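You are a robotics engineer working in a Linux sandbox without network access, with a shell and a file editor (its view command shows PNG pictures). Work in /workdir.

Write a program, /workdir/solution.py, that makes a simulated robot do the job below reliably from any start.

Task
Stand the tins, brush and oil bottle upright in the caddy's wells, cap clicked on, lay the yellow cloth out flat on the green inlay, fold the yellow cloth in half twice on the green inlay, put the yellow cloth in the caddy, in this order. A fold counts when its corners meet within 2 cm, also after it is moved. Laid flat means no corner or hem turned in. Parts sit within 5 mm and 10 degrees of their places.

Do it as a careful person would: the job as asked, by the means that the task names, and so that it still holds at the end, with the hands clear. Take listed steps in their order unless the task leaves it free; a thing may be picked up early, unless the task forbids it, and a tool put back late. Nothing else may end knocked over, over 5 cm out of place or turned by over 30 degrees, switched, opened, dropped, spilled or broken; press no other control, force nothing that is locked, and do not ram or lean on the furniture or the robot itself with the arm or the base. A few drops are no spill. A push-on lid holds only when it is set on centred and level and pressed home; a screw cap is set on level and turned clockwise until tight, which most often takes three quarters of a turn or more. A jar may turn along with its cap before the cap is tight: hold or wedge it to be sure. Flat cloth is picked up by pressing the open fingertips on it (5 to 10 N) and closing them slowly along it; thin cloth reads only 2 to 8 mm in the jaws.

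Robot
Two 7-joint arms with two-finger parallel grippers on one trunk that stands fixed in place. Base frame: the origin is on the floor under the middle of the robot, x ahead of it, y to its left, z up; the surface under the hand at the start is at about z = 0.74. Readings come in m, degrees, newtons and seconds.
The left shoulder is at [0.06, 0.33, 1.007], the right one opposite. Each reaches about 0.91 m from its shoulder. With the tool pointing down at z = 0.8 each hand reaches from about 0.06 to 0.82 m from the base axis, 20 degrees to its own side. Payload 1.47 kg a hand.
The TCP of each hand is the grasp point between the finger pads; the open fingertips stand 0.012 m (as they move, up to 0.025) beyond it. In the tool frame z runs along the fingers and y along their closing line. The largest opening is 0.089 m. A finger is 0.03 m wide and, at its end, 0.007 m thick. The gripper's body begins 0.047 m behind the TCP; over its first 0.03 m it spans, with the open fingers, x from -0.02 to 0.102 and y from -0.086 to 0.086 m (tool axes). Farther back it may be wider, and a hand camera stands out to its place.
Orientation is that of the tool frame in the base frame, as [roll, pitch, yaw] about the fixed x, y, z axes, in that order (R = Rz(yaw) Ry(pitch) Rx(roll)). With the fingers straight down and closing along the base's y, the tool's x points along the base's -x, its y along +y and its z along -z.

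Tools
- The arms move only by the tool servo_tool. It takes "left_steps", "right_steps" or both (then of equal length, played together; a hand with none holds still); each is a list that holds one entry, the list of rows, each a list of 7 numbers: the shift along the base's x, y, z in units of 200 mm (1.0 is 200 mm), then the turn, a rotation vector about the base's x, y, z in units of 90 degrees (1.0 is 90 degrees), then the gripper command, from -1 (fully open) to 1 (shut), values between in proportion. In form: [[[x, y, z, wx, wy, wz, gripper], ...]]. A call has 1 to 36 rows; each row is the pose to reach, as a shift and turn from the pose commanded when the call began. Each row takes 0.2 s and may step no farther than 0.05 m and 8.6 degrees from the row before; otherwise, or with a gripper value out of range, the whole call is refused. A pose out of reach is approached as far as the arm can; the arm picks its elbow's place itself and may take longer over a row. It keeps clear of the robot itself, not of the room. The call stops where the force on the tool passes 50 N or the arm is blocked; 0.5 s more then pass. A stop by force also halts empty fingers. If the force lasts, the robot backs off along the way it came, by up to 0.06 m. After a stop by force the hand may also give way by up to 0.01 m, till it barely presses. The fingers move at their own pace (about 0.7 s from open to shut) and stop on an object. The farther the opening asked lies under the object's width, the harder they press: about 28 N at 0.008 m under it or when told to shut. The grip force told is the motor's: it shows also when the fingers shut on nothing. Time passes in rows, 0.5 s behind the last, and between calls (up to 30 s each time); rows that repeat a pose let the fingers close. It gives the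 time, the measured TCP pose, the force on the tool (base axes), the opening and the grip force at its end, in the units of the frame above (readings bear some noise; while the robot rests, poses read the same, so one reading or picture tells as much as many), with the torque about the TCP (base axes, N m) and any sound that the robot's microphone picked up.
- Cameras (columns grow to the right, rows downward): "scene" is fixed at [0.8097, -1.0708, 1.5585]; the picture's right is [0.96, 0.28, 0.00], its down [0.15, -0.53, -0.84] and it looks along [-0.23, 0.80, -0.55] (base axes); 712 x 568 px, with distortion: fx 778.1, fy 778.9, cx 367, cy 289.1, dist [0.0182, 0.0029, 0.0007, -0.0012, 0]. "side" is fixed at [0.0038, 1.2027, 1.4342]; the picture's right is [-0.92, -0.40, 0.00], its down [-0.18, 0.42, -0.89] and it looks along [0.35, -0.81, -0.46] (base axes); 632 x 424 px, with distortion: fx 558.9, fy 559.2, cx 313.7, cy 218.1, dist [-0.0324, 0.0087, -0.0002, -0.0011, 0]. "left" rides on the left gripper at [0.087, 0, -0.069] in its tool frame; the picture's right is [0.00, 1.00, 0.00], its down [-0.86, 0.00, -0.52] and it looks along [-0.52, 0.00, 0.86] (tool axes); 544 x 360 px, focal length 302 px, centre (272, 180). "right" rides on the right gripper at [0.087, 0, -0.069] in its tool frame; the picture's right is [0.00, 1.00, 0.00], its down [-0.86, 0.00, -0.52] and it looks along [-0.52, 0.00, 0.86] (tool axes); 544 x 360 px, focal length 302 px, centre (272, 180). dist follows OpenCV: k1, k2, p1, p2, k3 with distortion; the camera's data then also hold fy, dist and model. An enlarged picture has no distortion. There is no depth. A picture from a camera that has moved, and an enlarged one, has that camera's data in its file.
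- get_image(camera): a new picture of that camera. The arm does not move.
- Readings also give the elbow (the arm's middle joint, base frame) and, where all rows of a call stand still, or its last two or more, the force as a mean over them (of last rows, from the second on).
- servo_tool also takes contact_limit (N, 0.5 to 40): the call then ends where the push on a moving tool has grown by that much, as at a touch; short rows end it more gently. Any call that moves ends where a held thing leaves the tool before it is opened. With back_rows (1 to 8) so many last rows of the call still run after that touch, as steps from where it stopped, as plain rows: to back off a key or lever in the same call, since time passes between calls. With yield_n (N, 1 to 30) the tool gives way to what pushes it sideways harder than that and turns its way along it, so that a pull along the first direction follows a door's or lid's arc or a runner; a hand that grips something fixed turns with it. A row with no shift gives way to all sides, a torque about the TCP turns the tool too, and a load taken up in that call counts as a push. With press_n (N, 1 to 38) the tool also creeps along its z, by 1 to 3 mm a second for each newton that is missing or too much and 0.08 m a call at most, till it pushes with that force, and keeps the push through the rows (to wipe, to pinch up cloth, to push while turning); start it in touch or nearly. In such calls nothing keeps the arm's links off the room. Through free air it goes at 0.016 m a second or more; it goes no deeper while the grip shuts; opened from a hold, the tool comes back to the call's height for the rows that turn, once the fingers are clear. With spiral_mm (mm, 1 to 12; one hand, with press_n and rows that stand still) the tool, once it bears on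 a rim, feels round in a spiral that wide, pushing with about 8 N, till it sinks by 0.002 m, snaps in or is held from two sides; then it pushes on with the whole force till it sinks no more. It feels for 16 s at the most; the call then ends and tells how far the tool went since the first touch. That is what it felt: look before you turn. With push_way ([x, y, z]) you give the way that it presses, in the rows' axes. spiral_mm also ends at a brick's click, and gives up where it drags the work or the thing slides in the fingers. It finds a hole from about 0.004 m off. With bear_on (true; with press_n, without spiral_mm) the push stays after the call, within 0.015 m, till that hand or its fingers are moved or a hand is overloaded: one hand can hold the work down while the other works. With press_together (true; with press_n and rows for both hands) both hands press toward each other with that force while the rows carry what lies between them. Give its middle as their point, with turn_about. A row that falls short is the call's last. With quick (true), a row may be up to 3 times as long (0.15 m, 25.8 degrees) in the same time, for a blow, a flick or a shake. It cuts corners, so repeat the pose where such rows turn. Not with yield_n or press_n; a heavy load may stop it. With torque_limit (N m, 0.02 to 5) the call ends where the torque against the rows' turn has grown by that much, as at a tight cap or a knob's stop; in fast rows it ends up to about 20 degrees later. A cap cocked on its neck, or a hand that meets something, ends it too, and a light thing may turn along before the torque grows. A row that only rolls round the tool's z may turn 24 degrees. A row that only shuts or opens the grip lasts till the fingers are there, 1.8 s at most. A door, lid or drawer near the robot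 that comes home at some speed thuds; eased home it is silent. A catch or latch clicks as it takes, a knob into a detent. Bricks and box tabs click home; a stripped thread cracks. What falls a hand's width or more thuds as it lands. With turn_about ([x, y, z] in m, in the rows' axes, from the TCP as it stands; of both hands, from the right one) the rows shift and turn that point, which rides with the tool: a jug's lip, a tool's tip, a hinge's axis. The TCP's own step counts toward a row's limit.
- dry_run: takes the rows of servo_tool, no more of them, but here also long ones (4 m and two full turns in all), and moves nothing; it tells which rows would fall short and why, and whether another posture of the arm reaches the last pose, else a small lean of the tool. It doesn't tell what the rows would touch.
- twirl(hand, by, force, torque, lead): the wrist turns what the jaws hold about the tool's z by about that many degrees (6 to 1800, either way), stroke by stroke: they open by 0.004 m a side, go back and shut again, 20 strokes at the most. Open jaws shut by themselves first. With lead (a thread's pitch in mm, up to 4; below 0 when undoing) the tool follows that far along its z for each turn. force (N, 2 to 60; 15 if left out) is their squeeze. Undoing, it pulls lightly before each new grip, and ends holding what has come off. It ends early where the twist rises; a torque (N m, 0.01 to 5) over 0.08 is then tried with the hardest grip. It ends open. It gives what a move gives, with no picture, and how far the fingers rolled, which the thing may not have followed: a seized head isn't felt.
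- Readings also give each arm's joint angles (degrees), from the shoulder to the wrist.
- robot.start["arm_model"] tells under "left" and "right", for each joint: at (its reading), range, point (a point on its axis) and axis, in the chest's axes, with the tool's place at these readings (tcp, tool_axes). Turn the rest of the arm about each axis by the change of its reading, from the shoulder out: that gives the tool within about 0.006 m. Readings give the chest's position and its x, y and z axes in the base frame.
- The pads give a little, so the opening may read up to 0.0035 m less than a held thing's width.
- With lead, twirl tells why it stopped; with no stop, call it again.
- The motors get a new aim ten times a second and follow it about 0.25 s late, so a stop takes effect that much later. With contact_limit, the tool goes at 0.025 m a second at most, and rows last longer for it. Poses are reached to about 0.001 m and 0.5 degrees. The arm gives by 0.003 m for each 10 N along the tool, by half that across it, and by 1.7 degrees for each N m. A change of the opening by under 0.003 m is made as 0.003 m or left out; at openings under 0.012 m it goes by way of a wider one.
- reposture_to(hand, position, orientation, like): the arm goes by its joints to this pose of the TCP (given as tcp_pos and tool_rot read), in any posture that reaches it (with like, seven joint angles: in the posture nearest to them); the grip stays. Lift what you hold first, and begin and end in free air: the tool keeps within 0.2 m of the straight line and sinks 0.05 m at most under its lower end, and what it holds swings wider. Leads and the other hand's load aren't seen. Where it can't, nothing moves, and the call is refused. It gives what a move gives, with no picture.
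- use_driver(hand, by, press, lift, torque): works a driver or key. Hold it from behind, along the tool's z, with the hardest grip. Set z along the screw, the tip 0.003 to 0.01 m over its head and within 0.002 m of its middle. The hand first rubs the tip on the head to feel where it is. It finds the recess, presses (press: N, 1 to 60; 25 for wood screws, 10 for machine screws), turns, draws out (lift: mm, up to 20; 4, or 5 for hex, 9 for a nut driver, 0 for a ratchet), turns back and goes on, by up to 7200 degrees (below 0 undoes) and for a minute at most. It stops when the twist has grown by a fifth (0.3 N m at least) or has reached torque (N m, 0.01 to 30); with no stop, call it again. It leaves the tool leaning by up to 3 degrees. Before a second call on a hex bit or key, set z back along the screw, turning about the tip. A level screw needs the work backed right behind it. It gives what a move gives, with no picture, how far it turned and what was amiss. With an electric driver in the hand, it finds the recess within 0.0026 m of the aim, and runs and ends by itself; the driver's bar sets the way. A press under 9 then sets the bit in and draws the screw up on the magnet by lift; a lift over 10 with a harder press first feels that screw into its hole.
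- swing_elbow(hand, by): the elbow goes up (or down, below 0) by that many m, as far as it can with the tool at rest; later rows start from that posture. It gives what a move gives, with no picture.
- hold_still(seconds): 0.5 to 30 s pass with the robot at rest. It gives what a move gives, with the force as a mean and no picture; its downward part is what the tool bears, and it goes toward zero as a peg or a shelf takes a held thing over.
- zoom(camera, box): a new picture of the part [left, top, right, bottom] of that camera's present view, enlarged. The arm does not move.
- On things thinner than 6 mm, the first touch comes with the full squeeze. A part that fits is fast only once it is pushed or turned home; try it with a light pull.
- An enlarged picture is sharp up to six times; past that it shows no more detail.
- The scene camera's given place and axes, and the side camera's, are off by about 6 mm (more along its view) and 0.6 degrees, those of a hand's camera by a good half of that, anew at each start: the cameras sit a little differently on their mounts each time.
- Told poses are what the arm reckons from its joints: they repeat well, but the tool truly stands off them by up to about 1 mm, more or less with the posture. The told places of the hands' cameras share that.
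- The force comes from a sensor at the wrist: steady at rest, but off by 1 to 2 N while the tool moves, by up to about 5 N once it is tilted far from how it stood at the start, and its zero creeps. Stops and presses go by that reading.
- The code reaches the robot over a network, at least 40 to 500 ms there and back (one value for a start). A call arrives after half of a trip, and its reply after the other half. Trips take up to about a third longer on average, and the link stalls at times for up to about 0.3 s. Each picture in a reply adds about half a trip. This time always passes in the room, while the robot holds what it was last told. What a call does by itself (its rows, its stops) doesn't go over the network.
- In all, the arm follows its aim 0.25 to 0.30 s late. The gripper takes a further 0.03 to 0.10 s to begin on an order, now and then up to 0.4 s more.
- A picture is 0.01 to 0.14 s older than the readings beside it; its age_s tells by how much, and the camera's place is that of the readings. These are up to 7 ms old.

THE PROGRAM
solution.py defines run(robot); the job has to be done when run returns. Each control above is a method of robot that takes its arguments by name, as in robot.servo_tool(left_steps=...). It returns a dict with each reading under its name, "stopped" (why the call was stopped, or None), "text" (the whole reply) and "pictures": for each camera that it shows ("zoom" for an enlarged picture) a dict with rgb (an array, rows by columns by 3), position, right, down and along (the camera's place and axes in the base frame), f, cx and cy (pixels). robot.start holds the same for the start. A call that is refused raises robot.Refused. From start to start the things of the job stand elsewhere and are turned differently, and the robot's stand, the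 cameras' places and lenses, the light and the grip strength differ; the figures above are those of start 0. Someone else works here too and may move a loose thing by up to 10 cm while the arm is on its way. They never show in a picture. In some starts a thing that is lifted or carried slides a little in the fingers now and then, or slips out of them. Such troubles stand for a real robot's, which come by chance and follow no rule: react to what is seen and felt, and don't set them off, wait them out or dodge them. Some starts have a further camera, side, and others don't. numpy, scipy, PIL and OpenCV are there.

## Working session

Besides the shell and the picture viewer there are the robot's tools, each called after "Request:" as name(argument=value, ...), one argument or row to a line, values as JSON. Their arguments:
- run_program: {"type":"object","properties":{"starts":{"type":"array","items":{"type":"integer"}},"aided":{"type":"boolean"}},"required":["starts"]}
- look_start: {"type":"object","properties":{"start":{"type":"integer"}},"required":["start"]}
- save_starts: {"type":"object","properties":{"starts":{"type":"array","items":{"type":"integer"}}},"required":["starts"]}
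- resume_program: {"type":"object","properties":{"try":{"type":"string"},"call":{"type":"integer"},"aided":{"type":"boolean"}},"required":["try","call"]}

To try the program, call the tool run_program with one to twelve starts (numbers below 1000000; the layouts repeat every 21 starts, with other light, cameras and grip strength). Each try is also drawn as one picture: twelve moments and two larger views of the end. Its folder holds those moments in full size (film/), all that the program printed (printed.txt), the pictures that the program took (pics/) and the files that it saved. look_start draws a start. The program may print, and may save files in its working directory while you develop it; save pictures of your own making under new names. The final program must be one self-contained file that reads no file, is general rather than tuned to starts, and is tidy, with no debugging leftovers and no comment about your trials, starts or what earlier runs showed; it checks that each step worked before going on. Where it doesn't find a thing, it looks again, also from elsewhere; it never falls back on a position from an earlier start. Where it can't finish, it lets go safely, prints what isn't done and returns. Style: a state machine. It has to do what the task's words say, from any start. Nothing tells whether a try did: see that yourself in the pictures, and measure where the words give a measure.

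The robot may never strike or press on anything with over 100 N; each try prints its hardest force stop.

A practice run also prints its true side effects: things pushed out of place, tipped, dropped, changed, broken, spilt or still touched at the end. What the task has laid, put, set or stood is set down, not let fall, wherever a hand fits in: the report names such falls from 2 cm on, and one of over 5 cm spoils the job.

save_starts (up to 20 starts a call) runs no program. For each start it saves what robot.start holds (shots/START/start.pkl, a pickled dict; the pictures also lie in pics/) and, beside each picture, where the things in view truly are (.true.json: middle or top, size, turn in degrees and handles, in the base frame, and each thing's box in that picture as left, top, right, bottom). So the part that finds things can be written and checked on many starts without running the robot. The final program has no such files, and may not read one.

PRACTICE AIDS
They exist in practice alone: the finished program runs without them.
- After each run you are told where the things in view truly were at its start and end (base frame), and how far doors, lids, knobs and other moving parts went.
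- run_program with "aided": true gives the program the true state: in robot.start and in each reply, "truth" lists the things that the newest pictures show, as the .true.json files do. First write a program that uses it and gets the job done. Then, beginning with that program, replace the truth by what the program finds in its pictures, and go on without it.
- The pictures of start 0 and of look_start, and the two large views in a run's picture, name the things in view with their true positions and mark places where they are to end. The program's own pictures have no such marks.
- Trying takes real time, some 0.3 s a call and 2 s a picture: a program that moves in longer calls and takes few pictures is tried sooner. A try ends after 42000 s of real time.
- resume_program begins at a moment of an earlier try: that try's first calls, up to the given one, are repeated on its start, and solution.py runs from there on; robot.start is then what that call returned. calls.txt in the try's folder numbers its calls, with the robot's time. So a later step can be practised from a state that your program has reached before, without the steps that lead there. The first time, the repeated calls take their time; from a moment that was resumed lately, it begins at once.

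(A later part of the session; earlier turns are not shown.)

```bash
cd /workdir; cat src/80_folder.py
```

```text
# ----------------------------------------------------------------------------
# Spreading, squaring and folding the cloth, and putting it away
# ----------------------------------------------------------------------------

class Folder(Pincher):
    OFFS = (0, 15, -15, 30, -30, 45, -45, 60, -60, 75, -75)
    HIGH = 0.44
    ASLANT = ((0.09, -0.09, 0.47), (0.07, -0.1, 0.4), (0.17, -0.02, 0.19), (0.28, 0.07, 0.05), (0.32, 0.1, 0.02))

    def __init__(self, scout):
        super().__init__(scout)
        self.missed = []
        self.crosswise = self.turned_over = False
        self.top = 1

    # Spreading

    @staticmethod
    def corner_pinch(corner, toward):
        """A pinch in a corner that closes square to its side that leads toward another corner."""
        inward = unit(corner.sides.sum(0))
        along, other = sorted(corner.sides, key=lambda side: -side @ unit(toward - corner.tip))
        if corner.sharp > 0.4 and abs(along @ other) < 0.35:
            return Pinch(corner.tip + 0.016 * along + 0.0105 * other, azimuth(across(along)), 0.043)
        return Pinch(corner.tip + 0.022 * inward, azimuth(inward), 0.046)

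    def corner_pairs(self, sheet):
        """Corners for the left and the right hand, best the cloth's own that end a whole short side: [(score, a, b)]."""
        options = []
        corners = [c for c in sheet.corners if c.tip[0] > self.inlay.near - 0.02]
        for a, b in itertools.permutations(corners, 2):
            span, line = norm(a.tip - b.tip), unit(a.tip - b.tip)
            if span > 0.12 and abs(wrap(90 - azimuth(line))) < 115:
                between = b.tip + np.linspace(0.15, 0.85, 8)[:, None] * span * line
                edge = ramp(np.mean([sheet.off_outline(p) for p in between]), 0.018, 0.008) * max(a.sharp, b.sharp)
                ahead = ramp(-(sheet.middle - a.tip) @ across(line), 0.0, 0.05) * ramp(line[1], 0.3, 0.8)
                whole = max(4 * ramp(abs(span - SHORT + 0.002), 0.02, 0.01), 2.5 * ramp(abs(span - LONG), 0.02, 0.01),
                            1.5 * ramp(abs(span - 0.285), 0.07, 0.035))
                score = (1.5 * (a.sharp + b.sharp) + 5 * min(span, 0.3) + edge * (1.5 + 1.2 * ahead + whole)
                         - 2 * (span > LONG + 0.025) - 4 * (self.crosswise and span > 0.35)
                         - sum(0.8 for p in self.missed for c in (a, b) if norm(p - c.tip) < 0.04))
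                options.append((score, a, b))
        return sorted(options, key=lambda o: -o[0])

    def take_corners(self, sheet, xy):
        """Pinches the cloth at the best two corners that can be reached and lifted; None if it isn't held."""
        pairs, options = self.corner_pairs(sheet), []
        for score, a, b in pairs[:30]:
            if len(options) < 8:
                pinches = {"left": self.corner_pinch(a, b.tip), "right": self.corner_pinch(b, a.tip)}
                options += [(score - 0.4 * cost, hold, a, b) for cost, hold in self.holds_for(pinches, xy, self.HIGH, self.OFFS)]
        for score, hold, a, b in sorted(options, key=lambda o: -o[0]):
            if self.approach(hold.poses, hold.lifting(xy, self.HIGH)):
                log('   choose', round(score, 2), round(pairs[0][0], 2), round(hold.line), [(c.tip.round(3).tolist(), round(c.sharp, 2)) for c in (a, b)])  #DBG
                self.missed += [a.tip, b.tip]
                if self.pinch(hold.poses, 6):
                    return hold
                self.missed = self.missed[:-2] + [c.tip for h, c in zip(HANDS, (a, b)) if not self.holds(h)]
                self.set_down()
                return None
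        self.fetch(sheet)
        return None

    def fetch(self, sheet):
        """Draws the cloth toward the near middle of the lane with one hand, so that other corners come in reach."""
        inlay = self.inlay
        goal = np.array([inlay.near + 0.15, inlay.middle(SHORT)])
        inner = sheet.border[::25] + 0.03 * np.array([unit(sheet.middle - p) for p in sheet.border[::25]])
        spots = [p for p in inner if p[0] > inlay.near + 0.01 and all(norm(p - other) > 0.04 for other in self.missed)]
        by = goal - sheet.middle if norm(goal - sheet.middle) > 0.05 else np.array([0.1, 0.0])
        for spot, hand in itertools.product(sorted(spots, key=lambda p: -p @ by)[:12], HANDS):
            for _, q in self.stances(hand, Pinch(spot, azimuth(by), 0.05), 0, self.OFFS)[:1]:
                end = np.maximum(spot + by, (inlay.near + 0.04, inlay.right + 0.04))
                there = {hand: by_tip(hand, at(end, self.room.table + 0.06), q[3], q[4:6])}
                self.scout.park(*HANDS)
                if self.approach({hand: q}, [there]):
                    self.missed.append(spot)
                    if self.pinch({hand: q}, 8, lift=0.05):
                        self.carry([there], step=0.03)
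                    return self.set_down([hand])
        raise Trouble("no part of the cloth can be reached")

    def drape(self, hold, y, low, end):
        """Lowers the hanging cloth before the table's edge and draws it along the line y onto the inlay,
        as far as x = end or until nothing trails."""
        near = self.inlay.near
        limit = near + 0.2
        while limit < near + LONG + 0.03 and self.wrists_clear(hold.at((limit + 0.005, y), 0.003)):
            limit += 0.005
        before, last = near - 0.06, min(near + LONG - 0.012, limit - 0.03)
        end = min(end, last)
        log('   DRAPE', round(end - near, 3), round(limit - near, 3))  #DBG
        self.carry([hold.at((before, y), self.HIGH)] + [hold.at((before, y), low)] * 3)
        self.carry([hold.at((before + share * (end - before), y), height)
                    for share, height in ((0.35, 0.6 * low), (0.75, 0.045), (0.95, 0.025))], step=0.03)
        while end < last and self.trails():
            end = min(end + 0.06, last)
            self.carry([hold.at((end - 0.015, y), 0.025)], step=0.02)
        self.carry([self.lowered(hold.at((end, y), 0.0), 0.004)], step=0.02)
        logcloth2(self, 'laid')  #DBG
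        self.let_go(HANDS, self.room.table + 0.003, (min(0.04, limit - end), 0))
        self.missed = []

    def spread(self, sheet):
        """Lifts the cloth by two corners, pulls it taut and lays it out."""
        arms, inlay = self.arms, self.inlay
        aloft = np.array([inlay.near + 0.06, inlay.middle(SHORT)])
        hold = self.take_corners(sheet, aloft)
        if hold is None:
            return
        self.turned_over = (sheet.middle - hold.middle) @ heading(hold.line - 90) > 0.05
        self.carry(hold.lifting(aloft, self.HIGH))
        arms.move({h: [moved(arms.pose(h), (0, SIDE[h] * max(0.02, 0.48 - hold.span) / 2, 0))] for h in HANDS},
                  step=0.02, contact_limit=3)
        hold = Hold({h: arms.pose(h) for h in HANDS}, self.room.table)
        log('   TAUT', round(hold.span, 4), arms.force('left'), arms.force('right'))  #DBG
        low, length = (0.3, LONG) if sheet.nearly_open and abs(hold.span - 0.265) < 0.035 else (0.16, 0.23)
        y = inlay.middle(min(hold.span, LONG - 0.03) + 0.025)
        self.crosswise, hold.span = hold.span > 0.34, min(hold.span - 0.005, 0.33)
        hold.straighten((inlay.near + 0.1, y), 0.1)
        self.carry([hold.at((aloft[0], y), self.HIGH)])
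        self.drape(hold, y, low, inlay.near + length)

    def peel(self, hand, q):
        """Pinches lightly, anew if need be, until the jaws have the top layer alone; failing that, more layers."""
        for opening, force, thickest in ((0.03, 4, 0.003), (0.027, 4, 0.003), (0.034, 3, 0.003), (0.04, 7, 0.02)):
            if self.pinch({hand: moved(q, opening=opening)}, force, lift=0.012) and self.arms.width(hand) < thickest:
                return True
            self.arms.shift(hand, opening=0.03)
        return False

    def shake_out(self, sheet):
        """Lifts the cloth by the top layer at one corner, so that its folds fall open, and lays it out aslant.
        As only one hand has it, it stays over the table."""
        inlay, table = self.inlay, self.room.table
        y = inlay.middle(SHORT)
        self.scout.park(*HANDS)
        self.crosswise = self.turned_over = False
        for corner in sorted(sheet.corners, key=lambda c: norm(c.tip - (inlay.near, inlay.right))
                             + sum(norm(p - c.tip) < 0.04 for p in self.missed)):
            inward = unit(corner.sides.sum(0))
            pinch = Pinch(corner.tip + 0.038 * inward, azimuth(inward), 0.04)
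            for hand in sorted(HANDS, key=lambda h: -SIDE[h] * y) * int(pinch.point[0] > inlay.near):
                tips = [at(pinch.point, table + 0.2)] + [(inlay.near + ahead, y + SIDE[hand] * aside, table + height)
                                                        for ahead, aside, height in self.ASLANT]
                for _, q in self.stances(hand, pinch, 0, self.OFFS)[:2]:
                    way = [{hand: by_tip(hand, np.array(tip), q[3])} for tip in tips]
                    if self.approach({hand: q}, way):
                        self.missed.append(corner.tip)
                        if self.peel(hand, q):
                            self.carry(way[:2])
                            self.carry(way[2:] + [self.lowered(way[-1], 0.004)], step=0.03)
                            self.let_go([hand], table + 0.003, 0.025 * unit((1, SIDE[hand])))
                            self.missed = []
                        return
        self.fetch(sheet)

    # Shifting it with the fingertips

    def touch(self, spots, ways, force):
        """Presses the shut fingertips on the cloth at spots from which they can slide on by ways, both given by hand.
        Returns the reading that stands for the force, or None if they cannot get there."""
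        table, ends = self.room.table, {}
        for h, spot in spots.items():
            out = outward(h, spot)
            ends[h] = resting(h, by_tip(h, at(spot + ways[h], table), out + wrap(azimuth(ways[h]) - out, 180)), table)
        poses = {h: moved(q, at(-ways[h], 0)) for h, q in ends.items()}
        return self.press(poses, force) if self.wrists_clear(ends) and self.approach(poses, [ends]) else None

    def slide(self, ways, reading):
        """Slides the pressing fingertips by ways and lifts them."""
        arms = self.arms
        arms.move({h: [moved(arms.pose(h), at(way, 0))] * 3 for h, way in ways.items()},
                  step=max(0.002, *(norm(way) / 10 for way in ways.values())), press_n=reading, push_way=DOWN)
        arms.move({h: [moved(arms.pose(h), 0.04 * UP)] for h in ways})

    def draw(self, choices, ways, force):
        """Draws the cloth by ways with the fingertips, at the first choice of spots that they can get to."""
        for spots in choices:
            reading = self.touch(spots, ways, force)
            if reading:
                return self.slide(ways, reading)

    def settle(self, sheet):
        """Draws the cloth by its far end till all of it is on the inlay."""
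        near, right, left = self.inlay.overhang(sheet.border)
        ends = {h: sheet.border[np.argmax(sheet.border @ (1, SIDE[h]))] for h in HANDS}
        by = np.array([0.07 if near > 0.018 else max(near + 0.008, 0.004), max(right + 0.006, 0) - max(left + 0.006, 0)])
        log('   SETTLE', by.round(4))  #DBG
        self.draw([{h: end + inset * unit(sheet.middle - end) for h, end in ends.items()} for inset in np.arange(0.035, 0.13, 0.015)],
                  {h: by for h in HANDS}, 6)

    def square(self, sheet):
        """Pulls the shorter diagonal of the flat cloth out, so that its corners stand square."""
        choices = [{h: sheet.point(far if SIDE[h] * sheet.skew < 0 else 0.08, 0.5 + 0.42 * SIDE[h]) for h in HANDS}
                   for far in (0.92, 0.88, 0.84)]
        pull = unit(choices[0]["left"] - choices[0]["right"]) * (0.0055 + abs(sheet.skew) / 1.1)
        log('   SQUARE', round(sheet.skew * 1000, 1))  #DBG
        self.draw(choices, {h: SIDE[h] * pull / 2 for h in HANDS}, 7)

    # Folding

    def take_line(self, left, right, opening, force, xy, height, open_end=None):
        """Pinches up the cloth at two points and lifts it to over xy, so that it hangs in halves from the line
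        through them; None if it isn't held. The hand at an open end has to squeeze both layers there:
        where a pleat of the outer one props its jaws apart, the pinch is made anew a little to one side."""
        aside = unit(across(left - right))
        pinches = {"left": Pinch(left, azimuth(aside), opening), "right": Pinch(right, azimuth(aside), opening)}
        for _, hold in self.holds_for(pinches, xy, height):
            if self.approach(hold.poses, hold.lifting(xy, height)):
                log('   FOLD line', round(hold.line, 1), hold.middle.round(4), round(hold.span, 4))  #DBG
                reading = self.nip(hold.poses, force)
                for shift in (-0.003, 0.003):
                    if open_end and self.arms.width(open_end) > 0.0068:
                        self.unpinch(hold.poses, reading)
                        logcloth2(self, 'unpinched')  #DBG
                        reading = self.nip({h: moved(q, at(shift * aside, 0)) for h, q in hold.poses.items()}, force)
                if not self.lift(HANDS, 0.015) or open_end and min(map(self.arms.width, HANDS)) < 0.0028:
                    return self.set_down()
                logcloth2(self, 'pinched')  #DBG
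                self.carry([hold.at(hold.middle, height, hold.line)] + hold.lifting(xy, height)[1:], step=0.025)
                return hold
        raise Trouble("the line to be folded along cannot be reached")

    def fold_first(self, sheet, force):
        """Folds the cloth across its length and draws it over the table's edge onto the inlay, the fold ahead."""
        near, y = self.inlay.near, self.inlay.middle(SHORT)
        left, right = (sheet.point(0, aside) + unit(sheet.point(1, aside) - sheet.point(0, aside))
                       * ((LONG + sheet.length(aside)) / 4 + 0.002) for aside in (1, 0))
        inset = 0.018 * unit(left - right)
        hold = self.take_line(left - inset, right + inset, 0.044, force, np.array([near - 0.06, y]), 0.214)
        if hold:
            self.carry([hold.at((near - 0.06, y), 0.124)] * 3, step=0.025)
            way = [hold.at((near + x, y), height) for x, height in ((0.037, 0.074), (0.164, 0.025), (0.214, 0.015))]
            self.carry(way + [self.lowered(way[-1], 0.008)], step=0.02)
            self.let_go(HANDS, self.room.table + 0.012, (0.02, 0))

    def flatter_side(self, sheet):
        """The side (1 left, -1 right) where the once folded cloth's corners stand up less.
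        Seen from over the other side, they seem to lie the farther out, the higher they stand."""
        level, aside, widths = self.room.table + 0.002, unit(sheet.point(0, 1) - sheet.point(0, 0)), {}
        self.scout.park("right")
        for side in (1, -1):
            view = self.scout.view_of("left", at(sheet.point(0, 0.5 - 0.45 * side), level), 0.37, (0, -8), (0,))
            seen = view and Sheet.find([view], sheet.plan, level)
            keep('side', [bare(view)], (self.inlay.near, self.inlay.right))  #DBG
            if seen:
                widths[side] = np.ptp(seen.border[np.abs((seen.border - sheet.point(0, 0.5)) @ across(aside)) < 0.03] @ aside)
        log('   SIDES', {side: round(1000 * w, 1) for side, w in widths.items()})  #DBG
        return min(widths, key=widths.get, default=1)

    def fold_second(self, sheet, force):
        """Folds the cloth across its width in the same way, with the flatter corners on top.
        The fold is left round, to be taken by later."""
        near, y = self.inlay.near, self.inlay.right + 0.23
        self.top = self.flatter_side(sheet)
        far_end, near_end = sheet.point(1, 0.5), sheet.point(0, 0.5)
        line = unit(far_end - near_end)
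        points = (far_end - 0.04 * line, near_end + 0.018 * line)[::self.top]
        hold = self.take_line(*points, 0.072, force, np.array([near - 0.01, y]), 0.16, HANDS[self.top > 0])
        if hold:
            for height in (0.16, 0.05):
                self.carry([hold.at((near - 0.09, y), height, back=15)] * 2, step=0.025)
            way = [hold.at((near + x, y), height, back=15) for x, height in ((0.01, 0.036), (0.094, 0.025), (0.145, 0.02))]
            self.carry(way + [self.lowered(way[-1], 0.008)], step=0.02)
            logcloth2(self, 'laid')  #DBG
            self.let_go(HANDS, self.room.table + 0.01)

    def press_corners(self, sheet):
        """Presses down the four corners of the twice folded cloth."""
        hand = "right" if self.top > 0 else "left"
        corner = sheet.point(0, (1 + SIDE[hand]) / 2)
        inward = unit(unit(sheet.point(1, (1 + SIDE[hand]) / 2) - corner) + unit(sheet.point(0, 0.5) - corner))
        self.scout.park(*(h for h in HANDS if h != hand))
        self.draw([{hand: corner + 0.02 * inward}], {hand: -1e-4 * inward}, 6)

    # Putting it away

    def view_tray(self):
        view = self.scout.view_of("right", self.room.caddy.tray(), 0.36)
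        if view is None:
            raise Trouble("the right hand cannot look into the tray")
        return view

    def towing(self, start, way):
        """The way from a point into the tray for a cloth that trails toward `way`: [(tip, turn of the cloth)]."""
        caddy = self.room.caddy
        gate, end, inward = caddy.point(0, 0.15)[:2], caddy.point(0, -0.028)[:2], heading(caddy.yaw - 90)
        a, b, c, d = start, start - 0.07 * way, gate - 0.65 * norm(gate - start) * inward, gate
        t = np.linspace(0, 1, 21)[1:, None]
        path = np.vstack([(1 - t) ** 3 * a + 3 * t * (1 - t) ** 2 * b + 3 * t ** 2 * (1 - t) * c + t ** 3 * d,
                          np.linspace(gate, end, 13)[1:]])
        found, trail = [], way
        for last, point in zip([start, *path], path):
            trail = unit(last + 0.07 * trail - point)
            height = np.interp((end - point) @ inward, (0, 0.004, 0.028, 0.09, 0.18, 0.25), (0.016, 0.025, 0.06, 0.07, 0.06, 0.025))
            found.append((at(point, self.room.table + height), wrap(azimuth(trail) - azimuth(way))))
        return found

    def stow(self, sheet, force):
        """Takes the folded cloth by the middle of its last fold and tows it over the caddy's side into the tray."""
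        spine, way = sheet.spine
        pinch = Pinch(spine + 0.0125 * way, azimuth(way), 0.045)
        path = self.towing(spine + 0.035 * way, way)
        for _, q in self.stances("right", pinch, path[-1][1])[:6]:
            stations = [{"right": by_tip("right", tip, q[3] + turn, (1 - k / len(path)) * q[4:6])} for k, (tip, turn) in enumerate(path)]
            if self.approach({"right": q}, stations[2::3] + stations[-1:]):
                if not self.pinch({"right": q}, force, {"right": way}, 0.012):
                    return self.set_down(["right"])
                logcloth2(self, 'laid')  #DBG
                self.carry(stations, step=0.02)
                logcloth2(self, 'laid')  #DBG
                return self.let_go(["right"], self.room.caddy.tray()[2] + 0.01)
        raise Trouble("the folded cloth cannot be reached")

    def in_tray(self):
        """The cloth as it is seen in the caddy, if all of it lies in the tray."""
        caddy, view = self.room.caddy, self.view_tray()
        plan = Plan(caddy.top[:2] - 0.25, caddy.top[:2] + 0.3, 0.001)
        sheet = Sheet.find([view], plan, caddy.tray()[2] + 0.004)
        logsheet(self, sheet, [view], 'tray')  #DBG
        inner = sheet and sheet.middle + 0.95 * (sheet.border - sheet.middle)
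        return sheet if sheet and sheet.whole and all(caddy.over_tray(at(p, 0)) for p in inner[::10]) else None
```

```bash
cd /workdir; cat src/75_pincher.py; cat src/70_cloth.py
```

```text
# ----------------------------------------------------------------------------
# Looking at the cloth, pinching it and letting it go
# ----------------------------------------------------------------------------

# Where the cloth is pinched, the azimuth along which the jaws had best close, and from how wide.
Pinch = collections.namedtuple("Pinch", "point way opening")
DOWN = [0, 0, -1]


def pinching(pinch, level, face, lean):
    """The pose whose fingertips rest on both sides of the pinch's point."""
    q = pose((0, 0, 0), face, lean, pinch.opening)
    heel = -PAD * np.clip(lean / 8, -1, 1)
    q[:3] = at(pinch.point, level) - axes(q) @ [heel, 0, tip_length(pinch.opening)]
    q[:2] -= 0.008 * np.clip(lean / 15, -1, 1) * heading(face)
    return q


def resting(hand, q, level, by=(0.0, 0.0), opening=0.0):
    """The pose with its tips shifted, and its lowest point at a level."""
    q = moved(by_tip(hand, at(tip_of(q)[:2] + by, level + 0.003), q[3], q[4:6]), opening=opening)
    return moved(q, UP * (level - lowest(q)))


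class Hold:
    """The poses in which both hands have the cloth, to be carried about as one."""

    def __init__(self, poses, table):
        self.poses, self.table = poses, table
        left, right = (tip_of(poses[h])[:2] for h in HANDS)
        self.middle, self.span, self.line = (left + right) / 2, norm(left - right), 90 + wrap(azimuth(left - right) - 90)

    def at(self, xy, height, line=90.0, back=0.0):
        """The poses with their middle over xy, the left hand at the azimuth `line` from the right one,
        and the fingers leaned back toward the cloth that they draw."""
        turn = line - self.line
        spin, half = turning(np.radians(turn) * UP)[:2, :2], heading(line) * self.span / 2
        return {h: by_tip(h, at(xy + SIDE[h] * half, self.table + height), q[3] + turn, spin @ q[4:6] + back * heading(line + 90))
                for h, q in self.poses.items()}

    def straighten(self, xy, height):
        """Takes as much lean out of the hands as they can do without, side by side over xy."""
        leaning = self.poses
        for share in np.linspace(0, 1, 5):
            self.poses = {h: pose(q, q[3], share * q[4:6], q[6]) for h, q in leaning.items()}
            if arms_gap(*self.at(xy, height).values()) > 0.03:
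                break

    def lifting(self, xy, height):
        """The stations that lift the cloth and turn it on the way to xy, till the hands stand abreast."""
        first = min(height, 0.15)
        return [self.at(self.middle + share * (xy - self.middle), first + share * (height - first),
                        self.line + share * (90 - self.line)) for share in np.linspace(0, 1, 6)]


class Pincher:
    def __init__(self, scout):
        self.scout, self.arms, self.eyes, self.room = scout, scout.arms, scout.eyes, scout.room
        self.inlay = None

    def overview(self, xy):
        view = self.scout.view_of("left", at(xy, self.room.table), 0.48, (0, -8, -16, -24), (0,))
        if view is None:
            raise Trouble("the left hand cannot look at the inlay")
        return view

    def find_inlay(self):
        for x, y in ((-0.09, 0.3), (-0.15, 0.2), (0.0, 0.35)):
            self.inlay = Inlay.find(self.overview(self.room.caddy.top[:2] + (x, y)), self.room.table)
            if self.inlay:
                caddy = self.room.caddy
                self.inlay.right = max(self.inlay.right, *(caddy.point(*caddy.HALF * (s, 1))[1] + 0.005 for s in (-1, 1)))
                log('   inlay', self.inlay.near, self.inlay.right, self.inlay.left, len(self.inlay.others), self.room.caddy.top, self.room.caddy.yaw, self.eyes.correction['left'].tolist())  #DBG
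                return
        raise Trouble("the inlay was not found")

    def look(self):
        """The cloth as it lies now, from as many places as it takes to see all of it."""
        inlay, level = self.inlay, self.room.table + 0.002
        plan = Plan((inlay.near - 0.1, inlay.right - 0.3), (inlay.near + 0.62, inlay.right + 0.6), 0.001)
        spots = np.array([(0.17, 0.18), (0.05, 0.18), (0.3, 0.18), (0.2, -0.02), (0.2, 0.38)]) + (inlay.near, inlay.right)
        self.scout.travel({"left": viewing(at(spots[0], level), 0.48), "right": Scout.PARKED["right"]})
        views = []
        for spot in spots:
            views.append(self.overview(spot))
            sheet = Sheet.find(views, plan, level)
            if sheet and sheet.whole:
                break
        if sheet is None:
            raise Trouble("the cloth was not found")
        if len(views) == 1:
            low, high = sheet.border.min(0) - 0.015, sheet.border.max(0) + 0.015
            views.insert(0, self.eyes.zoom("left", views[0], np.array([at(low, level), at(high, level)])))
            sheet = Sheet.find(views, plan, level) or sheet
        logsheet(self, sheet, views)  #DBG
        return sheet

    def trails(self):
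        """Whether the scene camera shows cloth at the table's edge."""
        inlay, view = self.inlay, self.eyes.look("scene")
        strip = Plan((inlay.near - 0.05, inlay.right - 0.02), (inlay.near + 0.005, inlay.left + 0.02), 0.004)
        return cloth_coloured(strip.lay(view, self.room.table)[0] * (view.grey.mean() / view.grey)).sum() > 12

    def wrists_clear(self, poses):
        return all(norm(q[4:6]) < 50 and self.room.clearance(*wrist_spheres(h, q)) > 0.01 for h, q in poses.items())

    def stances(self, hand, pinch, turn=0.0, offs=(0,)):
        """Poses for a pinch with their costs, cheapest first; the hand has to be free to turn on by `turn`."""
        found, out, caddy = [], outward(hand, pinch.point), self.room.caddy
        level = caddy.tray()[2] if caddy.over_tray(at(pinch.point, 0)) else self.room.table
        for off, side in itertools.product(offs, (90, -90)):
            face = out + wrap(pinch.way + off + side - out)
            for lean in range(-24, 49, 6):
                q = pinching(pinch, level, face, lean)
                if abs(face - out) < 160 and abs(face + turn - out) < 155 and in_reach(hand, q) and self.wrists_clear({hand: q}):
                    centres, radii = hand_spheres(moved(q, 0.004 * UP))
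                    if min(self.room.clearance(centres, radii), self.inlay.clearance(centres, radii)) > 0.0035:
                        found.append((abs(off) / 25 + abs(lean) / 30 + (lean / 40) ** 2 + abs(face + turn / 2 - out) / 300, q))
        return sorted(found, key=lambda f: f[0])[:30]

    def holds_for(self, pinches, xy, height, offs=(0,)):
        """The handiest holds at two pinches, {hand: pinch}, that can be lifted to over xy: [(cost, hold)]."""
        turn = wrap(90 - azimuth(pinches["left"].point - pinches["right"].point))
        options = [[(cost, q, arm_spheres(h, q)) for cost, q in self.stances(h, pinches[h], turn, offs)] for h in HANDS]
        found = []
        for (a, left, first), (b, right, second) in sorted(itertools.product(*options), key=lambda o: o[0][0] + o[1][0])[:150]:
            hold = Hold({"left": left, "right": right}, self.room.table)
            gap = gap_between(first, second)
            if gap > 0.015 and all(abs(left[3] - h.poses["left"][3]) + abs(right[3] - h.poses["right"][3]) > 40 for _, h in found):
                gap = min([gap] + [arms_gap(*poses.values()) for poses in hold.lifting(xy, height)])
                found += [(a + b + 20 * max(0, 0.04 - gap), hold)] * (gap > 0.01)
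            if len(found) == 3:
                break
        return found

    def approach(self, poses, onward=()):
        """Brings the hands to just over poses, each from its own side, if the arms can go there and onward."""
        over = {h: moved(q, 0.03 * UP) for h, q in poses.items()}
        aside = {h: drawn_in(h, moved(q, (-0.04, 0.1 * SIDE[h], 0.1))) for h, q in over.items()}
        for via in (None, aside):
            way = self.scout.way_to(over, via=via)
            apart = len(poses) == 1 or all(arms_gap(station["left"], station["right"]) > 0.012 for station in way)
            if apart and self.arms.can_follow(by_hand(way + [poses, *onward])):
                self.arms.go(by_hand(way))
                return True
        return False

    def load(self, hand):
        """The force on a hand, and the torque about its fingertips."""
        q, force = self.arms.pose(hand), self.arms.force(hand)
        return np.array([force, self.arms.read(hand, "ft_torque") - np.cross(tip_of(q) - q[:3], force)])

    def press(self, poses, force):
        """Comes down from just over poses and presses on the cloth, rocking each hand until both of its
        fingertips bear alike. Returns the reading that stands for the force."""
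        arms = self.arms
        arms.go({h: [moved(q, 0.013 * UP)] for h, q in poses.items()}, step=0.012)
        idle = {h: self.load(h) for h in poses}
        reading = float(np.clip(force + np.mean([load[0, 2] for load in idle.values()]), 2, 30))
        rock = {h: np.zeros(7) for h in poses}
        arms.move({h: [moved(q, 0.005 * UP)] for h, q in poses.items()})
        for _ in range(7):
            arms.move({h: [arms.pose(h) + rock[h]] * 4 for h in poses}, press_n=reading, push_way=DOWN)
            even = True
            for h, q in poses.items():
                push, torque = self.load(h) - idle[h]
                line, lever = unit(axes(q)[:2, 1]), q[6] / 2 + 0.0035
                uneven = across(torque) @ line / (force * lever)
                rock[h][4:6] = line * np.clip(uneven, -1, 1) * 0.9
                even &= push[2] > 0.6 * force and (abs(uneven) < 0.15 or q[6] == 0)
                log('   press', h, round(push[2], 1), round(uneven, 2), arms.pose(h)[4:6].round(2))  #DBG
            if even:
                break
        return reading

    def holds(self, hand):
        return 0.0007 < self.arms.width(hand) < 0.02 and self.arms.opening[hand] < 0.001

    def nip(self, poses, force, inward=None):
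        """Presses the open fingertips on the cloth and shuts them slowly, and once more where the cloth has
        given way and left them slack. A hand that has a way inward keeps that finger still, and sweeps the
        cloth's edge toward it with the other. Returns the reading that stands for the force."""
        arms = self.arms
        drift = {h: at(inward[h], 0) * q[6] / 2 if inward else np.zeros(3) for h, q in poses.items()}
        reading = self.press(poses, force)
        arms.move({h: [moved(arms.pose(h), share * drift[h], opening=q[6] * (1 - share)) for share in (*np.linspace(0, 1, 9), 1, 1)]
                   for h, q in poses.items()}, press_n=reading, push_way=DOWN)
        for _ in range(3):
            slack = [h for h in poses if arms.read(h, "finger_force") < 16]
            if slack:
                log('   SLACK', [(arms.width(h), float(arms.read(h, "finger_force"))) for h in slack])  #DBG
                arms.move({h: [moved(arms.pose(h), opening=opening) for opening in (0.007, 0.0, 0.0)] for h in slack})
        log('   NIP', force, [arms.width(h) for h in poses])  #DBG
        return reading

    def unpinch(self, poses, reading):
        """Opens the pressing fingertips again, which draws the cloth out flat, and lifts them off it."""
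        arms = self.arms
        arms.move({h: [moved(arms.pose(h), opening=share * q[6]) for share in (0.25, 0.5, 0.75, 1, 1, 1)]
                   for h, q in poses.items()}, press_n=reading, push_way=DOWN)
        arms.move({h: [moved(arms.pose(h), 0.008 * UP)] for h in poses})

    def lift(self, hands, height):
        """Lifts the pinched cloth a little and tells whether all hands hold it."""
        arms = self.arms
        arms.move({h: [arms.pose(h)] * 3 for h in hands}, press_n=3, push_way=DOWN)
        arms.go({h: [moved(arms.pose(h), share * height * UP) for share in (0.4, 1)] for h in hands})
        log('   PINCH', 0.0, [arms.width(h) for h in hands], [arms.pose(h)[3:].round(3).tolist() for h in hands])  #DBG
        return all(self.holds(h) for h in hands)

    def pinch(self, poses, force, inward=None, lift=0.025):
        self.nip(poses, force, inward)
        return self.lift(poses, lift)

    def carry(self, stations, **options):
        self.arms.go(by_hand(stations), **options)
        if not all(self.holds(h) for h in stations[0]):
            raise Trouble("the cloth has slipped out")

    def lowered(self, poses, height):
        return {h: resting(h, q, self.room.table + height) for h, q in poses.items()}

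    def let_go(self, hands, level, stroke=(0.0, 0.0)):
        """Opens the jaws, strokes the pinched bit down with their tips at a level, and lifts them."""
        arms, ways = self.arms, {}
        for h in hands:
            q = arms.pose(h)
            way = [resting(h, q, level, share * np.array(stroke), 0.02) for share in (0.33, 0.67, 1)]
            ways[h] = way + [moved(way[-1], 0.05 * UP)]
        arms.move({h: [moved(arms.pose(h), opening=0.014)] for h in hands})
        arms.move(ways)

    def set_down(self, hands=HANDS):
        """Lowers what the hands hold onto the inlay, where they are, and lets go."""
        self.arms.move(by_hand([self.lowered({h: self.arms.pose(h) for h in hands}, 0.012)]), step=0.02, contact_limit=8)
        self.let_go(hands, min(lowest(self.arms.pose(h)) for h in hands))

    def bring_back(self):
        """Draws cloth that one hand or both still hold over the inlay and sets it down there."""
        arms, inlay = self.arms, self.inlay
        hands = [h for h in HANDS if self.holds(h)]
        if hands:
            if len(hands) == 1:
                self.scout.park(*(h for h in HANDS if h not in hands))
            middle = np.mean([tip_of(arms.pose(h)) for h in hands], axis=0)
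            spot = np.array([inlay.near + 0.28, inlay.middle(SHORT), self.room.table + 0.09])
            lift = UP * max(0, spot[2] - middle[2])
            arms.move({h: [by_tip(h, tip_of(arms.pose(h)) + by, arms.pose(h)[3], arms.pose(h)[4:6]) for by in (lift, spot - middle)]
                       for h in hands}, step=0.03)
            self.set_down(hands)


# ----------------------------------------------------------------------------
# Seeing the inlay and the cloth
# ----------------------------------------------------------------------------

LONG, SHORT = 0.412, 0.297
FARTHEST = 0.858
Corner = collections.namedtuple("Corner", "tip sides sharp")


def farthest(hand, y):
    """The greatest x at which a hand can work on the table, along the line y."""
    return SHOULDER[hand][0] + np.sqrt(FARTHEST ** 2 - (y - SHOULDER[hand][1]) ** 2)


def cloth_coloured(rgb):
    r, g, b, _ = shares(rgb)
    return (r - b > 0.22) & (r > g) & (r - g < 0.25)


class Inlay:
    """The green inlay: its corner nearest to the robot's right, and the lane on it that is free of other things."""

    def __init__(self, near, right, left, others):
        self.near, self.right, self.left, self.others = near, right, left, others

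    @classmethod
    def find(cls, view, table):
        plan = Plan((0.15, -0.5), (1.1, 0.7), 0.002)
        points = plan.points(table)
        seen = view.sees(points)
        green, yellow = (view.sample(view.colours[name], points) > 0.5 for name in ("green", "yellow"))
        found = pieces(opened(closed(green, 3), 4), 15000)
        if not found:
            return None
        edges = []
        for mask, valid in ((found[0], seen & ~yellow), (found[0].T, (seen & ~yellow).T)):
            first, lines = mask.argmax(0), np.arange(mask.shape[1])
            bordered = (first > 5) & valid[first - 5, lines]
            if bordered.sum() < 40:
                return None
            edges.append(np.percentile(first[bordered], 15) - 1.5)
        near, right = plan.place(edges)
        ahead, aside = points[..., 0] - near, points[..., 1] - right
        lane = (ahead > 0.01) & (ahead < 0.5) & (aside > SHORT) & (aside < 0.6)
        others = points[opened(lane & seen & ~found[0] & ~closed(yellow, 3), 6)]
        return cls(near, right, others[:, 1].min(initial=right + 0.6), others[::150] + 0.02 * UP)

    def middle(self, span):
        """The y along which a cloth of this width is laid: well onto the inlay, as far as the right arm reaches."""
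        handy = np.sqrt((FARTHEST - 0.015) ** 2 - (self.near + LONG - SHOULDER["right"][0]) ** 2) + SHOULDER["right"][1]
        return min(np.clip(handy, self.right + 0.02, self.right + 0.05) + span / 2, (self.right + self.left) / 2)

    def overhang(self, points):
        """How far points lie beyond the lane's near, right and left border."""
        return np.array([self.near - points[:, 0].min(), self.right - points[:, 1].min(), points[:, 1].max() - self.left])

    def clearance(self, centres, radii):
        return gap_between((centres, radii), (self.others, np.full(len(self.others), 0.02))) if len(self.others) else 1.0


class Sheet:
    """The cloth as it is seen from above: its outline on the table, and the corners of that outline."""

    def __init__(self, plan, picture, mask, whole):
        self.plan, self.picture, self.mask, self.whole = plan, picture, mask, whole
        self.area = mask.sum() * plan.cell ** 2
        self.middle = plan.place(np.argwhere(mask).mean(0))
        border = ndimage.gaussian_filter1d(plan.place(outline(mask)), 1.5, axis=0, mode="wrap")
        run = np.concatenate([[0], np.cumsum(np.linalg.norm(np.roll(border, -1, 0) - border, axis=1))])
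        marks = np.arange(0, run[-1], 0.001)
        self.border = np.stack([np.interp(marks, run[:-1], c, period=run[-1]) for c in border.T], 1)

    @classmethod
    def find(cls, views, plan, level):
        """The largest yellow patch; each picture fills in what those before it do not show."""
        picture, seen = np.zeros((*plan.shape, 3), np.uint8), np.zeros(plan.shape, bool)
        for view in views:
            laid, valid = plan.lay(view, level)
            picture[valid & ~seen] = np.clip(laid * (view.grey.mean() / view.grey), 0, 255)[valid & ~seen]
            seen |= valid
        found = pieces(opened(cloth_coloured(picture) & seen, 1), 0.006 / plan.cell ** 2)
        if not found:
            return None
        mask = ndimage.binary_fill_holes(found[0])
        return cls(plan, picture, mask, not (mask & ~ndimage.binary_erosion(seen, iterations=5)).any())

    def corners(self):
        """The outline's outward bends; `sharp` (0 to 1) tells how much each is like one of the cloth's own."""
        border, found = self.border, []
        back, on = np.roll(border, 18, 0) - border, np.roll(border, -18, 0) - border
        cosine = (back * on).sum(1) / np.linalg.norm(back, axis=1) / np.linalg.norm(on, axis=1)
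        outer = self.plan.value(self.mask, border + (back + on) / 3) > 0.5
        peaks = (cosine == ndimage.maximum_filter1d(cosine, 25, mode="wrap")) & (cosine > -0.88) & outer
        for k in np.flatnonzero(peaks):
            runs = [border[(k + s * np.arange(5, 27)) % len(border)] for s in (-1, 1)]
            sides = np.array([unit(run[11:].mean(0) - run[:11].mean(0)) for run in runs])
            normals = np.array([across(side) for side in sides])
            feet = np.array([run.mean(0) for run in runs])
            tip = np.linalg.lstsq(normals, (normals * feet).sum(1), rcond=None)[0]
            angle = np.degrees(np.arccos(np.clip(sides[0] @ sides[1], -1, 1)))
            blunt = np.linalg.norm(border - tip, axis=1).min()
            sharp = ramp(angle, 120, 100) * ramp(angle, 20, 70) * ramp(blunt, 0.009, 0.004)
            found.append(self.squared(Corner(tip if blunt < 0.004 else border[k], sides, float(sharp))))
        return found

    def squared(self, corner):
        """A corner of the nearly open cloth that is only rounded off, taken as if it were whole."""
        k = np.argmin(np.linalg.norm(self.quad - corner.tip, axis=1))
        if corner.sharp < 0.8 and self.nearly_open and norm(self.quad[k] - corner.tip) < 0.019:
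            return Corner(self.quad[k], np.array([unit(self.quad[(k + s) % 4] - self.quad[k]) for s in (-1, 1)]), 0.8)
        return corner

    def box(self):
        """The corners of the smallest rectangle round the outline: near right, near left, far left, far right."""
        points = cv2.boxPoints(cv2.minAreaRect((1000 * self.border).astype(np.float32))) / 1000
        return np.array(sorted(points, key=lambda p: (225 + 45 - azimuth(p - points.mean(0))) % 360), float)

    def quad(self):
        """Like the box, but with each side laid along the outline."""
        sides = []
        for a, b in zip(self.box, np.roll(self.box, -1, 0)):
            share = (self.border - a) @ (b - a) / norm(b - a) ** 2
            depth = np.abs((self.border - a) @ across(unit(b - a)))
            points = self.border[(np.abs(share - 0.5) < 0.43) & (depth < 0.045)]
            if len(points) < 500 * norm(b - a):
                return self.box
            fit = cv2.fitLine((1000 * points).astype(np.float32), cv2.DIST_HUBER, 1.5, 0.01, 0.001).ravel()
            sides.append((*across(fit[:2]), across(fit[:2]) @ fit[2:] / 1000))
        return np.array([np.linalg.solve(pair[:, :2], pair[:, 2]) for pair in np.stack([np.roll(sides, 1, 0), sides], 1)])

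    def point(self, ahead, aside):
        """A point by its shares of the way from the near side to the far one, and from the right to the left."""
        return np.array([(1 - ahead) * (1 - aside), (1 - ahead) * aside, ahead * aside, ahead * (1 - aside)]) @ self.quad

    def length(self, aside=0.5):
        return norm(self.point(1, aside) - self.point(0, aside))

    def width(self, ahead=0.5):
        return norm(self.point(ahead, 1) - self.point(ahead, 0))

    def off_outline(self, xy):
        return float(np.linalg.norm(self.border - xy, axis=1).min())

    @property
    def nearly_open(self):
        return self.area > max(0.76 * LONG * SHORT, 0.93 * self.length() * self.width())

    def shortfalls(self):
        """How much is missing of the whole cloth's length and width, and at its corners beyond a mere curl."""
        return ([LONG - self.length(aside) for aside in (0.2, 0.8)] + [SHORT - self.width(ahead) for ahead in (0.3, 0.7)]
                + [self.off_outline(corner) - 0.005 for corner in self.quad])

    @property
    def flat(self):
        return self.area > 0.97 * LONG * SHORT and max(self.shortfalls()) < 0.0105

    @property
    def skew(self):
        """How far the far side stands to the left of the near one."""
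        return (self.point(1, 0.5) - self.point(0, 0.5)) @ unit(self.point(0.5, 1) - self.point(0.5, 0))

    @property
    def doubled(self):
        """Whether it lies folded in even layers, which a pinch at its border would take together."""
        size = sorted((self.length(), self.width()))
        halves = np.array([(LONG / 2, SHORT), (SHORT / 2, LONG), (SHORT / 2, LONG / 2)])
        return self.area > 0.88 * np.prod(size) and np.abs(halves - size).max(1).min() < 0.025

    @property
    def spine(self):
        """The middle of the twice folded cloth's long side that lies ahead or to the right, and the way from it inward."""
        ends = [(0.5, 0), (0.5, 1)] if self.length() > self.width() else [(1, 0.5), (0, 0.5)]
        return self.point(*ends[0]), unit(self.point(*ends[1]) - self.point(*ends[0]))

    def misfit(self, folds):
        """How far apart the corners are after one or two folds, by how much larger than due the cloth looks."""
        lengths, widths = ([side(share) for share in (0.1, 0.9)] for side in (self.length, self.width))
        if folds == 2 and lengths < widths:
            lengths, widths = widths, lengths
        length, width = LONG / 2 + 0.003, SHORT if folds == 1 else SHORT / 2 + 0.003
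        along, aside = np.abs(np.subtract(lengths, length)).max(), np.abs(np.subtract(widths, width)).max()
        return np.hypot(2 * along, folds * aside) + (self.area < 0.93 * length * width)
```

```bash
cd /workdir; cat src/90_job.py; cat dev/m26.py; cat dev/lab2.py; ls runs/083_start9 runs/083_start9/pics | head -80
```

```text
# ----------------------------------------------------------------------------
# The job, as a state machine: each state does one step, checks it and names the next state
# ----------------------------------------------------------------------------

class Job:
    SETBACKS, TAKES, ROUNDS = 9, 14, 45
    MISFIT = {1: 0.016, 2: 0.022}

    def __init__(self, robot):
        self.arms, self.room = Arms(robot), Room()
        self.scout = Scout(self.arms, Eyes(self.arms), self.room)
        self.stower, self.folder = Stower(self.scout), Folder(self.scout)
        self.setbacks, self.takes, self.tries = (collections.Counter() for _ in range(3))
        self.part = self.held = self.sheet = None
        self.clicked = self.done = False
        self.folds = self.rounds = 0
        self.areas = []

    def run(self):
        state = self.get_ready
        while state:
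            log('=====', state.__name__, self.part and self.part.name, _N[0])  #DBG
            self.tries[state] += 1
            try:
                state = state()
            except Trouble as trouble:
                state = self.recover(trouble)

    def recover(self, trouble):
        """Empties the hands and takes the job up again by looking, unless this step has failed too often."""
        print(f"Setback: {trouble}")
        log('TROUBLE', trouble)  #DBG
        self.setbacks[self.part] += 1
        try:
            for hand in HANDS:
                self.arms.unlock(hand)
            if self.stower.holds():
                self.stower.put_back()
            elif self.stower.route:
                self.stower.let_go()
            elif self.folder.inlay:
                self.folder.bring_back()
        except Trouble as more:
            print(f"Setback: {more}")
        if self.setbacks[self.part] > self.SETBACKS:
            return self.finish
        if self.setbacks[None] % 3 == 2:
            self.folds = 0
        if self.room.caddy is None:
            return self.get_ready
        if self.part:
            return self.search_part
        return self.look_at_cloth if self.folder.inlay else self.find_inlay

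    def get_ready(self):
        self.scout.travel({"left": Scout.PARKED["left"], "right": viewing((0.5, -0.27, self.room.table), 0.48, 90)})
        self.scout.measure_caddy()
        return self.next_part

    # The tins, the brush, the bottle and its cap

    def next_part(self):
        self.part = next((shape for shape in PARTS if shape not in self.room.stowed), None)
        if self.part is None:
            return self.find_inlay
        return self.locate_part if self.part in self.room.places else self.search_part

    def search_part(self):
        self.stower.survey(self.part)
        return self.locate_part

    def locate_part(self):
        if not self.stower.locate(self.part):
            raise Trouble(f"the {self.part.name} or a thing near it is not where it was seen")
        (centre, axis), goal = self.room.places[self.part], self.room.goal(self.part)
        return self.check_part if norm(centre - goal[0]) < 0.004 and axis[2] > 0.98 else self.take_part

    def take_part(self):
        self.takes[self.part] += 1
        if self.takes[self.part] > self.TAKES:
            return self.finish
        self.stower.plan(self.part)
        self.held = self.stower.pick(self.part)
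        return self.carry_part

    def carry_part(self):
        self.stower.carry(self.part)
        self.held = self.stower.regard_held(self.part, self.held)
        return self.put_part

    def put_part(self):
        goal = self.stower.route.goal
        self.stower.put(self.part, self.held, goal)
        return self.locate_part if self.room.caddy.over_tray(goal[0]) else self.check_part

    def check_part(self):
        if not self.stower.is_home(self.part):
            self.scout.measure_caddy()
            if not self.stower.is_home(self.part, (-25, 20)):
                raise Trouble(f"the {self.part.name} does not stand in its place")
        if self.part is CAP and not self.clicked:
            return self.click_cap
        self.room.stowed.append(self.part)
        return self.next_part

    def click_cap(self):
        self.clicked = self.stower.press_cap()
        if not self.clicked:
            raise Trouble("the cap was not heard to click")
        return self.check_part

    # The cloth

    def find_inlay(self):
        self.scout.park("right")
        self.scout.calibrate_left()
        self.folder.find_inlay()
        return self.look_at_cloth

    def look_at_cloth(self):
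        """Checks the last step on the cloth, and goes back as far as is needed if it did not work."""
        sheet = self.sheet = self.folder.look()
        while self.folds and sheet.misfit(self.folds) > self.MISFIT[self.folds]:
            self.folds -= 1
        if self.rounds > self.ROUNDS:
            return self.finish
        if self.folds == 2 and self.room.caddy.over_tray(at(sheet.middle, 0)):
            return self.check_cloth
        if self.folds == 2:
            return self.stow_cloth if self.tries[self.press_cloth] else self.press_cloth
        return self.fold_cloth_again if self.folds == 1 else self.judge_cloth

    def judge_cloth(self):
        """What the unfolded cloth needs to lie flat and square on the inlay."""
        sheet, overhang = self.sheet, self.folder.inlay.overhang(self.sheet.border)
        laid_out = sheet.area > 0.96 * LONG * SHORT and sheet.length() > sheet.width()
        if not self.tries[self.settle_cloth] and (overhang[0] > 0.018 or laid_out and overhang.max() > 0.002):
            return self.settle_cloth
        if laid_out and sheet.flat and (self.folder.turned_over or len(self.areas) > 6) and overhang.max() < 0.008:
            return self.square_cloth if abs(sheet.skew) > 0.003 and self.tries[self.square_cloth] < 2 else self.fold_cloth
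        return self.spread_cloth

    def spread_cloth(self):
        """Lays the cloth out anew: by two corners, or by one where it lies doubled or gets no more open."""
        self.rounds += 1
        self.tries.clear()
        self.areas.append(self.sheet.area / (LONG * SHORT))
        stuck = len(self.areas) > 3 and np.ptp(self.areas[-3:]) < 0.04 and self.areas[-1] < 0.92
        if stuck or self.sheet.doubled or len(self.areas) > 10:
            self.areas = []
            self.folder.shake_out(self.sheet)
        else:
            self.folder.spread(self.sheet)
        return self.look_at_cloth

    def settle_cloth(self):
        self.folder.settle(self.sheet)
        return self.look_at_cloth

    def square_cloth(self):
        self.folder.square(self.sheet)
        return self.look_at_cloth

    def pinch_force(self, state):
        """A light press, under which the layers stay together; a firmer one each time that it has not held."""
        self.rounds += self.tries[state] > 1
        return min(3 + 1.5 * self.tries[state], 10)

    def fold_cloth(self):
        self.folds, self.areas = 1, []
        self.folder.fold_first(self.sheet, self.pinch_force(self.fold_cloth) + 1)
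        return self.look_at_cloth

    def fold_cloth_again(self):
        self.folds = 2
        self.folder.fold_second(self.sheet, self.pinch_force(self.fold_cloth_again))
        return self.look_at_cloth

    def press_cloth(self):
        self.folder.press_corners(self.sheet)
        return self.look_at_cloth

    def stow_cloth(self):
        self.scout.park("left")
        if not self.scout.caddy_stands(self.folder.view_tray()):
            self.scout.measure_caddy()
            return self.look_at_cloth
        self.folder.stow(self.sheet, self.pinch_force(self.stow_cloth) + 0.5)
        return self.check_cloth

    def check_cloth(self):
        sheet = self.folder.in_tray()
        self.done = sheet is not None and sheet.misfit(2) < self.MISFIT[2]
        self.folds = 0
        return self.finish if self.done else self.look_at_cloth

    def finish(self):
        """Clears the hands and tells what is left undone."""
        with contextlib.suppress(Trouble):
            self.scout.park(*HANDS)
        undone = [f"the {shape.name} is not in its place" for shape in PARTS if shape not in self.room.stowed]
        undone += ["the cloth is not folded and in the caddy"] * (not self.done)
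        print("Not done: " + "; ".join(undone) + "." if undone else "The job is done.")


def run(robot):
    truth0(robot)  #DBG
    Job(robot).run()
def edge_on(F,tag,p,face=-90,dist=0.2,slant=58,size=0.075):
    F.scout.park('left'); F.scout.travel({'right':viewing(p,dist,face,slant)},0.04); v=F.eyes.look('right')
    z=F.eyes.zoom('right',v,np.array([p+(a,b,c) for a in (-size,size) for b in (-size,size) for c in (-0.005,0.025)]))
    im=np.ascontiguousarray(z.rgb[::-1,::-1,::-1]); cv2.imwrite(tag+'.png',cv2.resize(im,(900,int(900*im.shape[0]/im.shape[1]))))
class Lab3(Job):
    def get_ready(self): return self.look_at_cloth
    def press_cloth(self):
        shot(self.folder,'folded',at(self.sheet.middle,0.745),0.11); return Job.press_cloth(self)
    def stow_cloth(self):
        shot(self.folder,'pressed',at(self.sheet.middle,0.745),0.11); return Job.stow_cloth(self)
    def judge_cloth(self):
        shot(self.folder,'rejected',at(self.sheet.middle,0.745),0.11); return None
    def check_cloth(self):
        Job.check_cloth(self); shot(self.folder,'tray',self.room.caddy.tray(),0.11); return None
def run(robot):
    v,J,A,F=lab2(robot); J.__class__=Lab3; J.folds=1; J.MISFIT={1:0.03,2:0.05}; J.run()
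import re as _re
def job():
    import fcntl
    with open('/workdir/dev/variant.txt','r+') as f:
        fcntl.flock(f,fcntl.LOCK_EX); done=f.read().split()
        jobs=[eval(l) for l in open('/workdir/dev/jobs.txt').read().strip().split('\n')]
        for k,v in enumerate(jobs):
            if str(k) not in done: f.write(f' {k}'); return v
def nums(s): return [float(x) for x in _re.findall(r'-?\d+\.\d*(?:e[-+]?\d+)?',s)]
def setup(run):
    T=open(f'/workdir/runs/{run}/log.txt').read()
    v=nums(_re.search(r'   inlay (.*)',T).group(1))
    r=nums([l for l in _re.findall(r'   caddy \[[^]]*\][^[]*\[[^]]*\]',T) if not l.endswith('[]')][-1])
    return v[:3],v[3:7],v[7:13],r[5:11]
def fits(v):
    C={int(l.split()[0][1:]):l for l in open(f"/workdir/runs/{v['run']}/log.txt") if l.startswith('#')}
    m=_re.search(r't=([\d.]+)',C[v['call']]); return abs(float(m.group(1))-_START['time_s'])<0.25
def lab2(robot):
    global _START; _START=robot.start
    v=job(); log('JOB',v); inlay,caddy,left,right=setup(v.get('base',v['run']))
    log('   inlay',*inlay,0,caddy[:3],caddy[3],left); log('   caddy',caddy[:3],caddy[3],1.0,right)
    truth0(robot); J=Job(robot); A=J.arms
    J.room.stowed=list(PARTS); J.room.set_caddy(Caddy(caddy[:3],caddy[3])); J.room.table=caddy[2]-0.026
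    J.folder.inlay=Inlay(*inlay,np.zeros((0,3))); J.scout.eyes.correction.update(left=np.array(left),right=np.array(right))
    A.opening={h:0.0 if A.width(h)<0.013 and A.read(h,'finger_force')>3 else A.width(h) for h in HANDS}
    return v,J,A,J.folder
def shot(F,tag,p=None,size=0.17):
    V=F.eyes.look('scene'); p=np.mean([tip_of(F.arms.pose(h)) for h in HANDS],0)-0.04*UP if p is None else p
    Z=F.eyes.zoom('scene',V,p+size*np.vstack([np.eye(3),-np.eye(3)])); cv2.imwrite(f's{_N[0]:03d}_{tag}.png',Z.rgb[...,::-1])
    c=np.array(TRUTH['yellow cloth']['own_corners'])*1000; d=np.linalg.norm(c[:,None]-c[None],axis=2)
    log('   SHOT',tag,(c-c.mean(0)).round().astype(int).tolist(),'max',round(d.max()),'w',[F.arms.width(h) for h in HANDS])
runs/083_start9:
calls.txt
film
film.png
k00_look.pkl
k01_side.pkl
k02_side.pkl
k03_look.pkl
k04_look.pkl
k05_tray.pkl
log.txt
pics
printed.txt
s035_folded.png
s049_pressed.png
s077_tray.png
solution.py

runs/083_start9/pics:
139_left.json
139_left.png
142_left.json
142_left.png
144_left.json
144_left.png
147_left.json
147_left.png
150_left.json
150_left.png
162_scene.json
162_scene.png
168_scene.json
168_scene.png
174_left.json
174_left.png
175_zoom.json
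175_zoom.png
176_scene.json
176_scene.png
177_zoom.json
177_zoom.png
189_left.json
189_left.png
190_zoom.json
190_zoom.png
191_scene.json
191_scene.png
192_zoom.json
192_zoom.png
195_right.json
195_right.png
213_scene.json
213_scene.png
216_scene.json
216_scene.png
220_right.json
220_right.png
221_scene.json
221_scene.png
222_zoom.json
222_zoom.png
```

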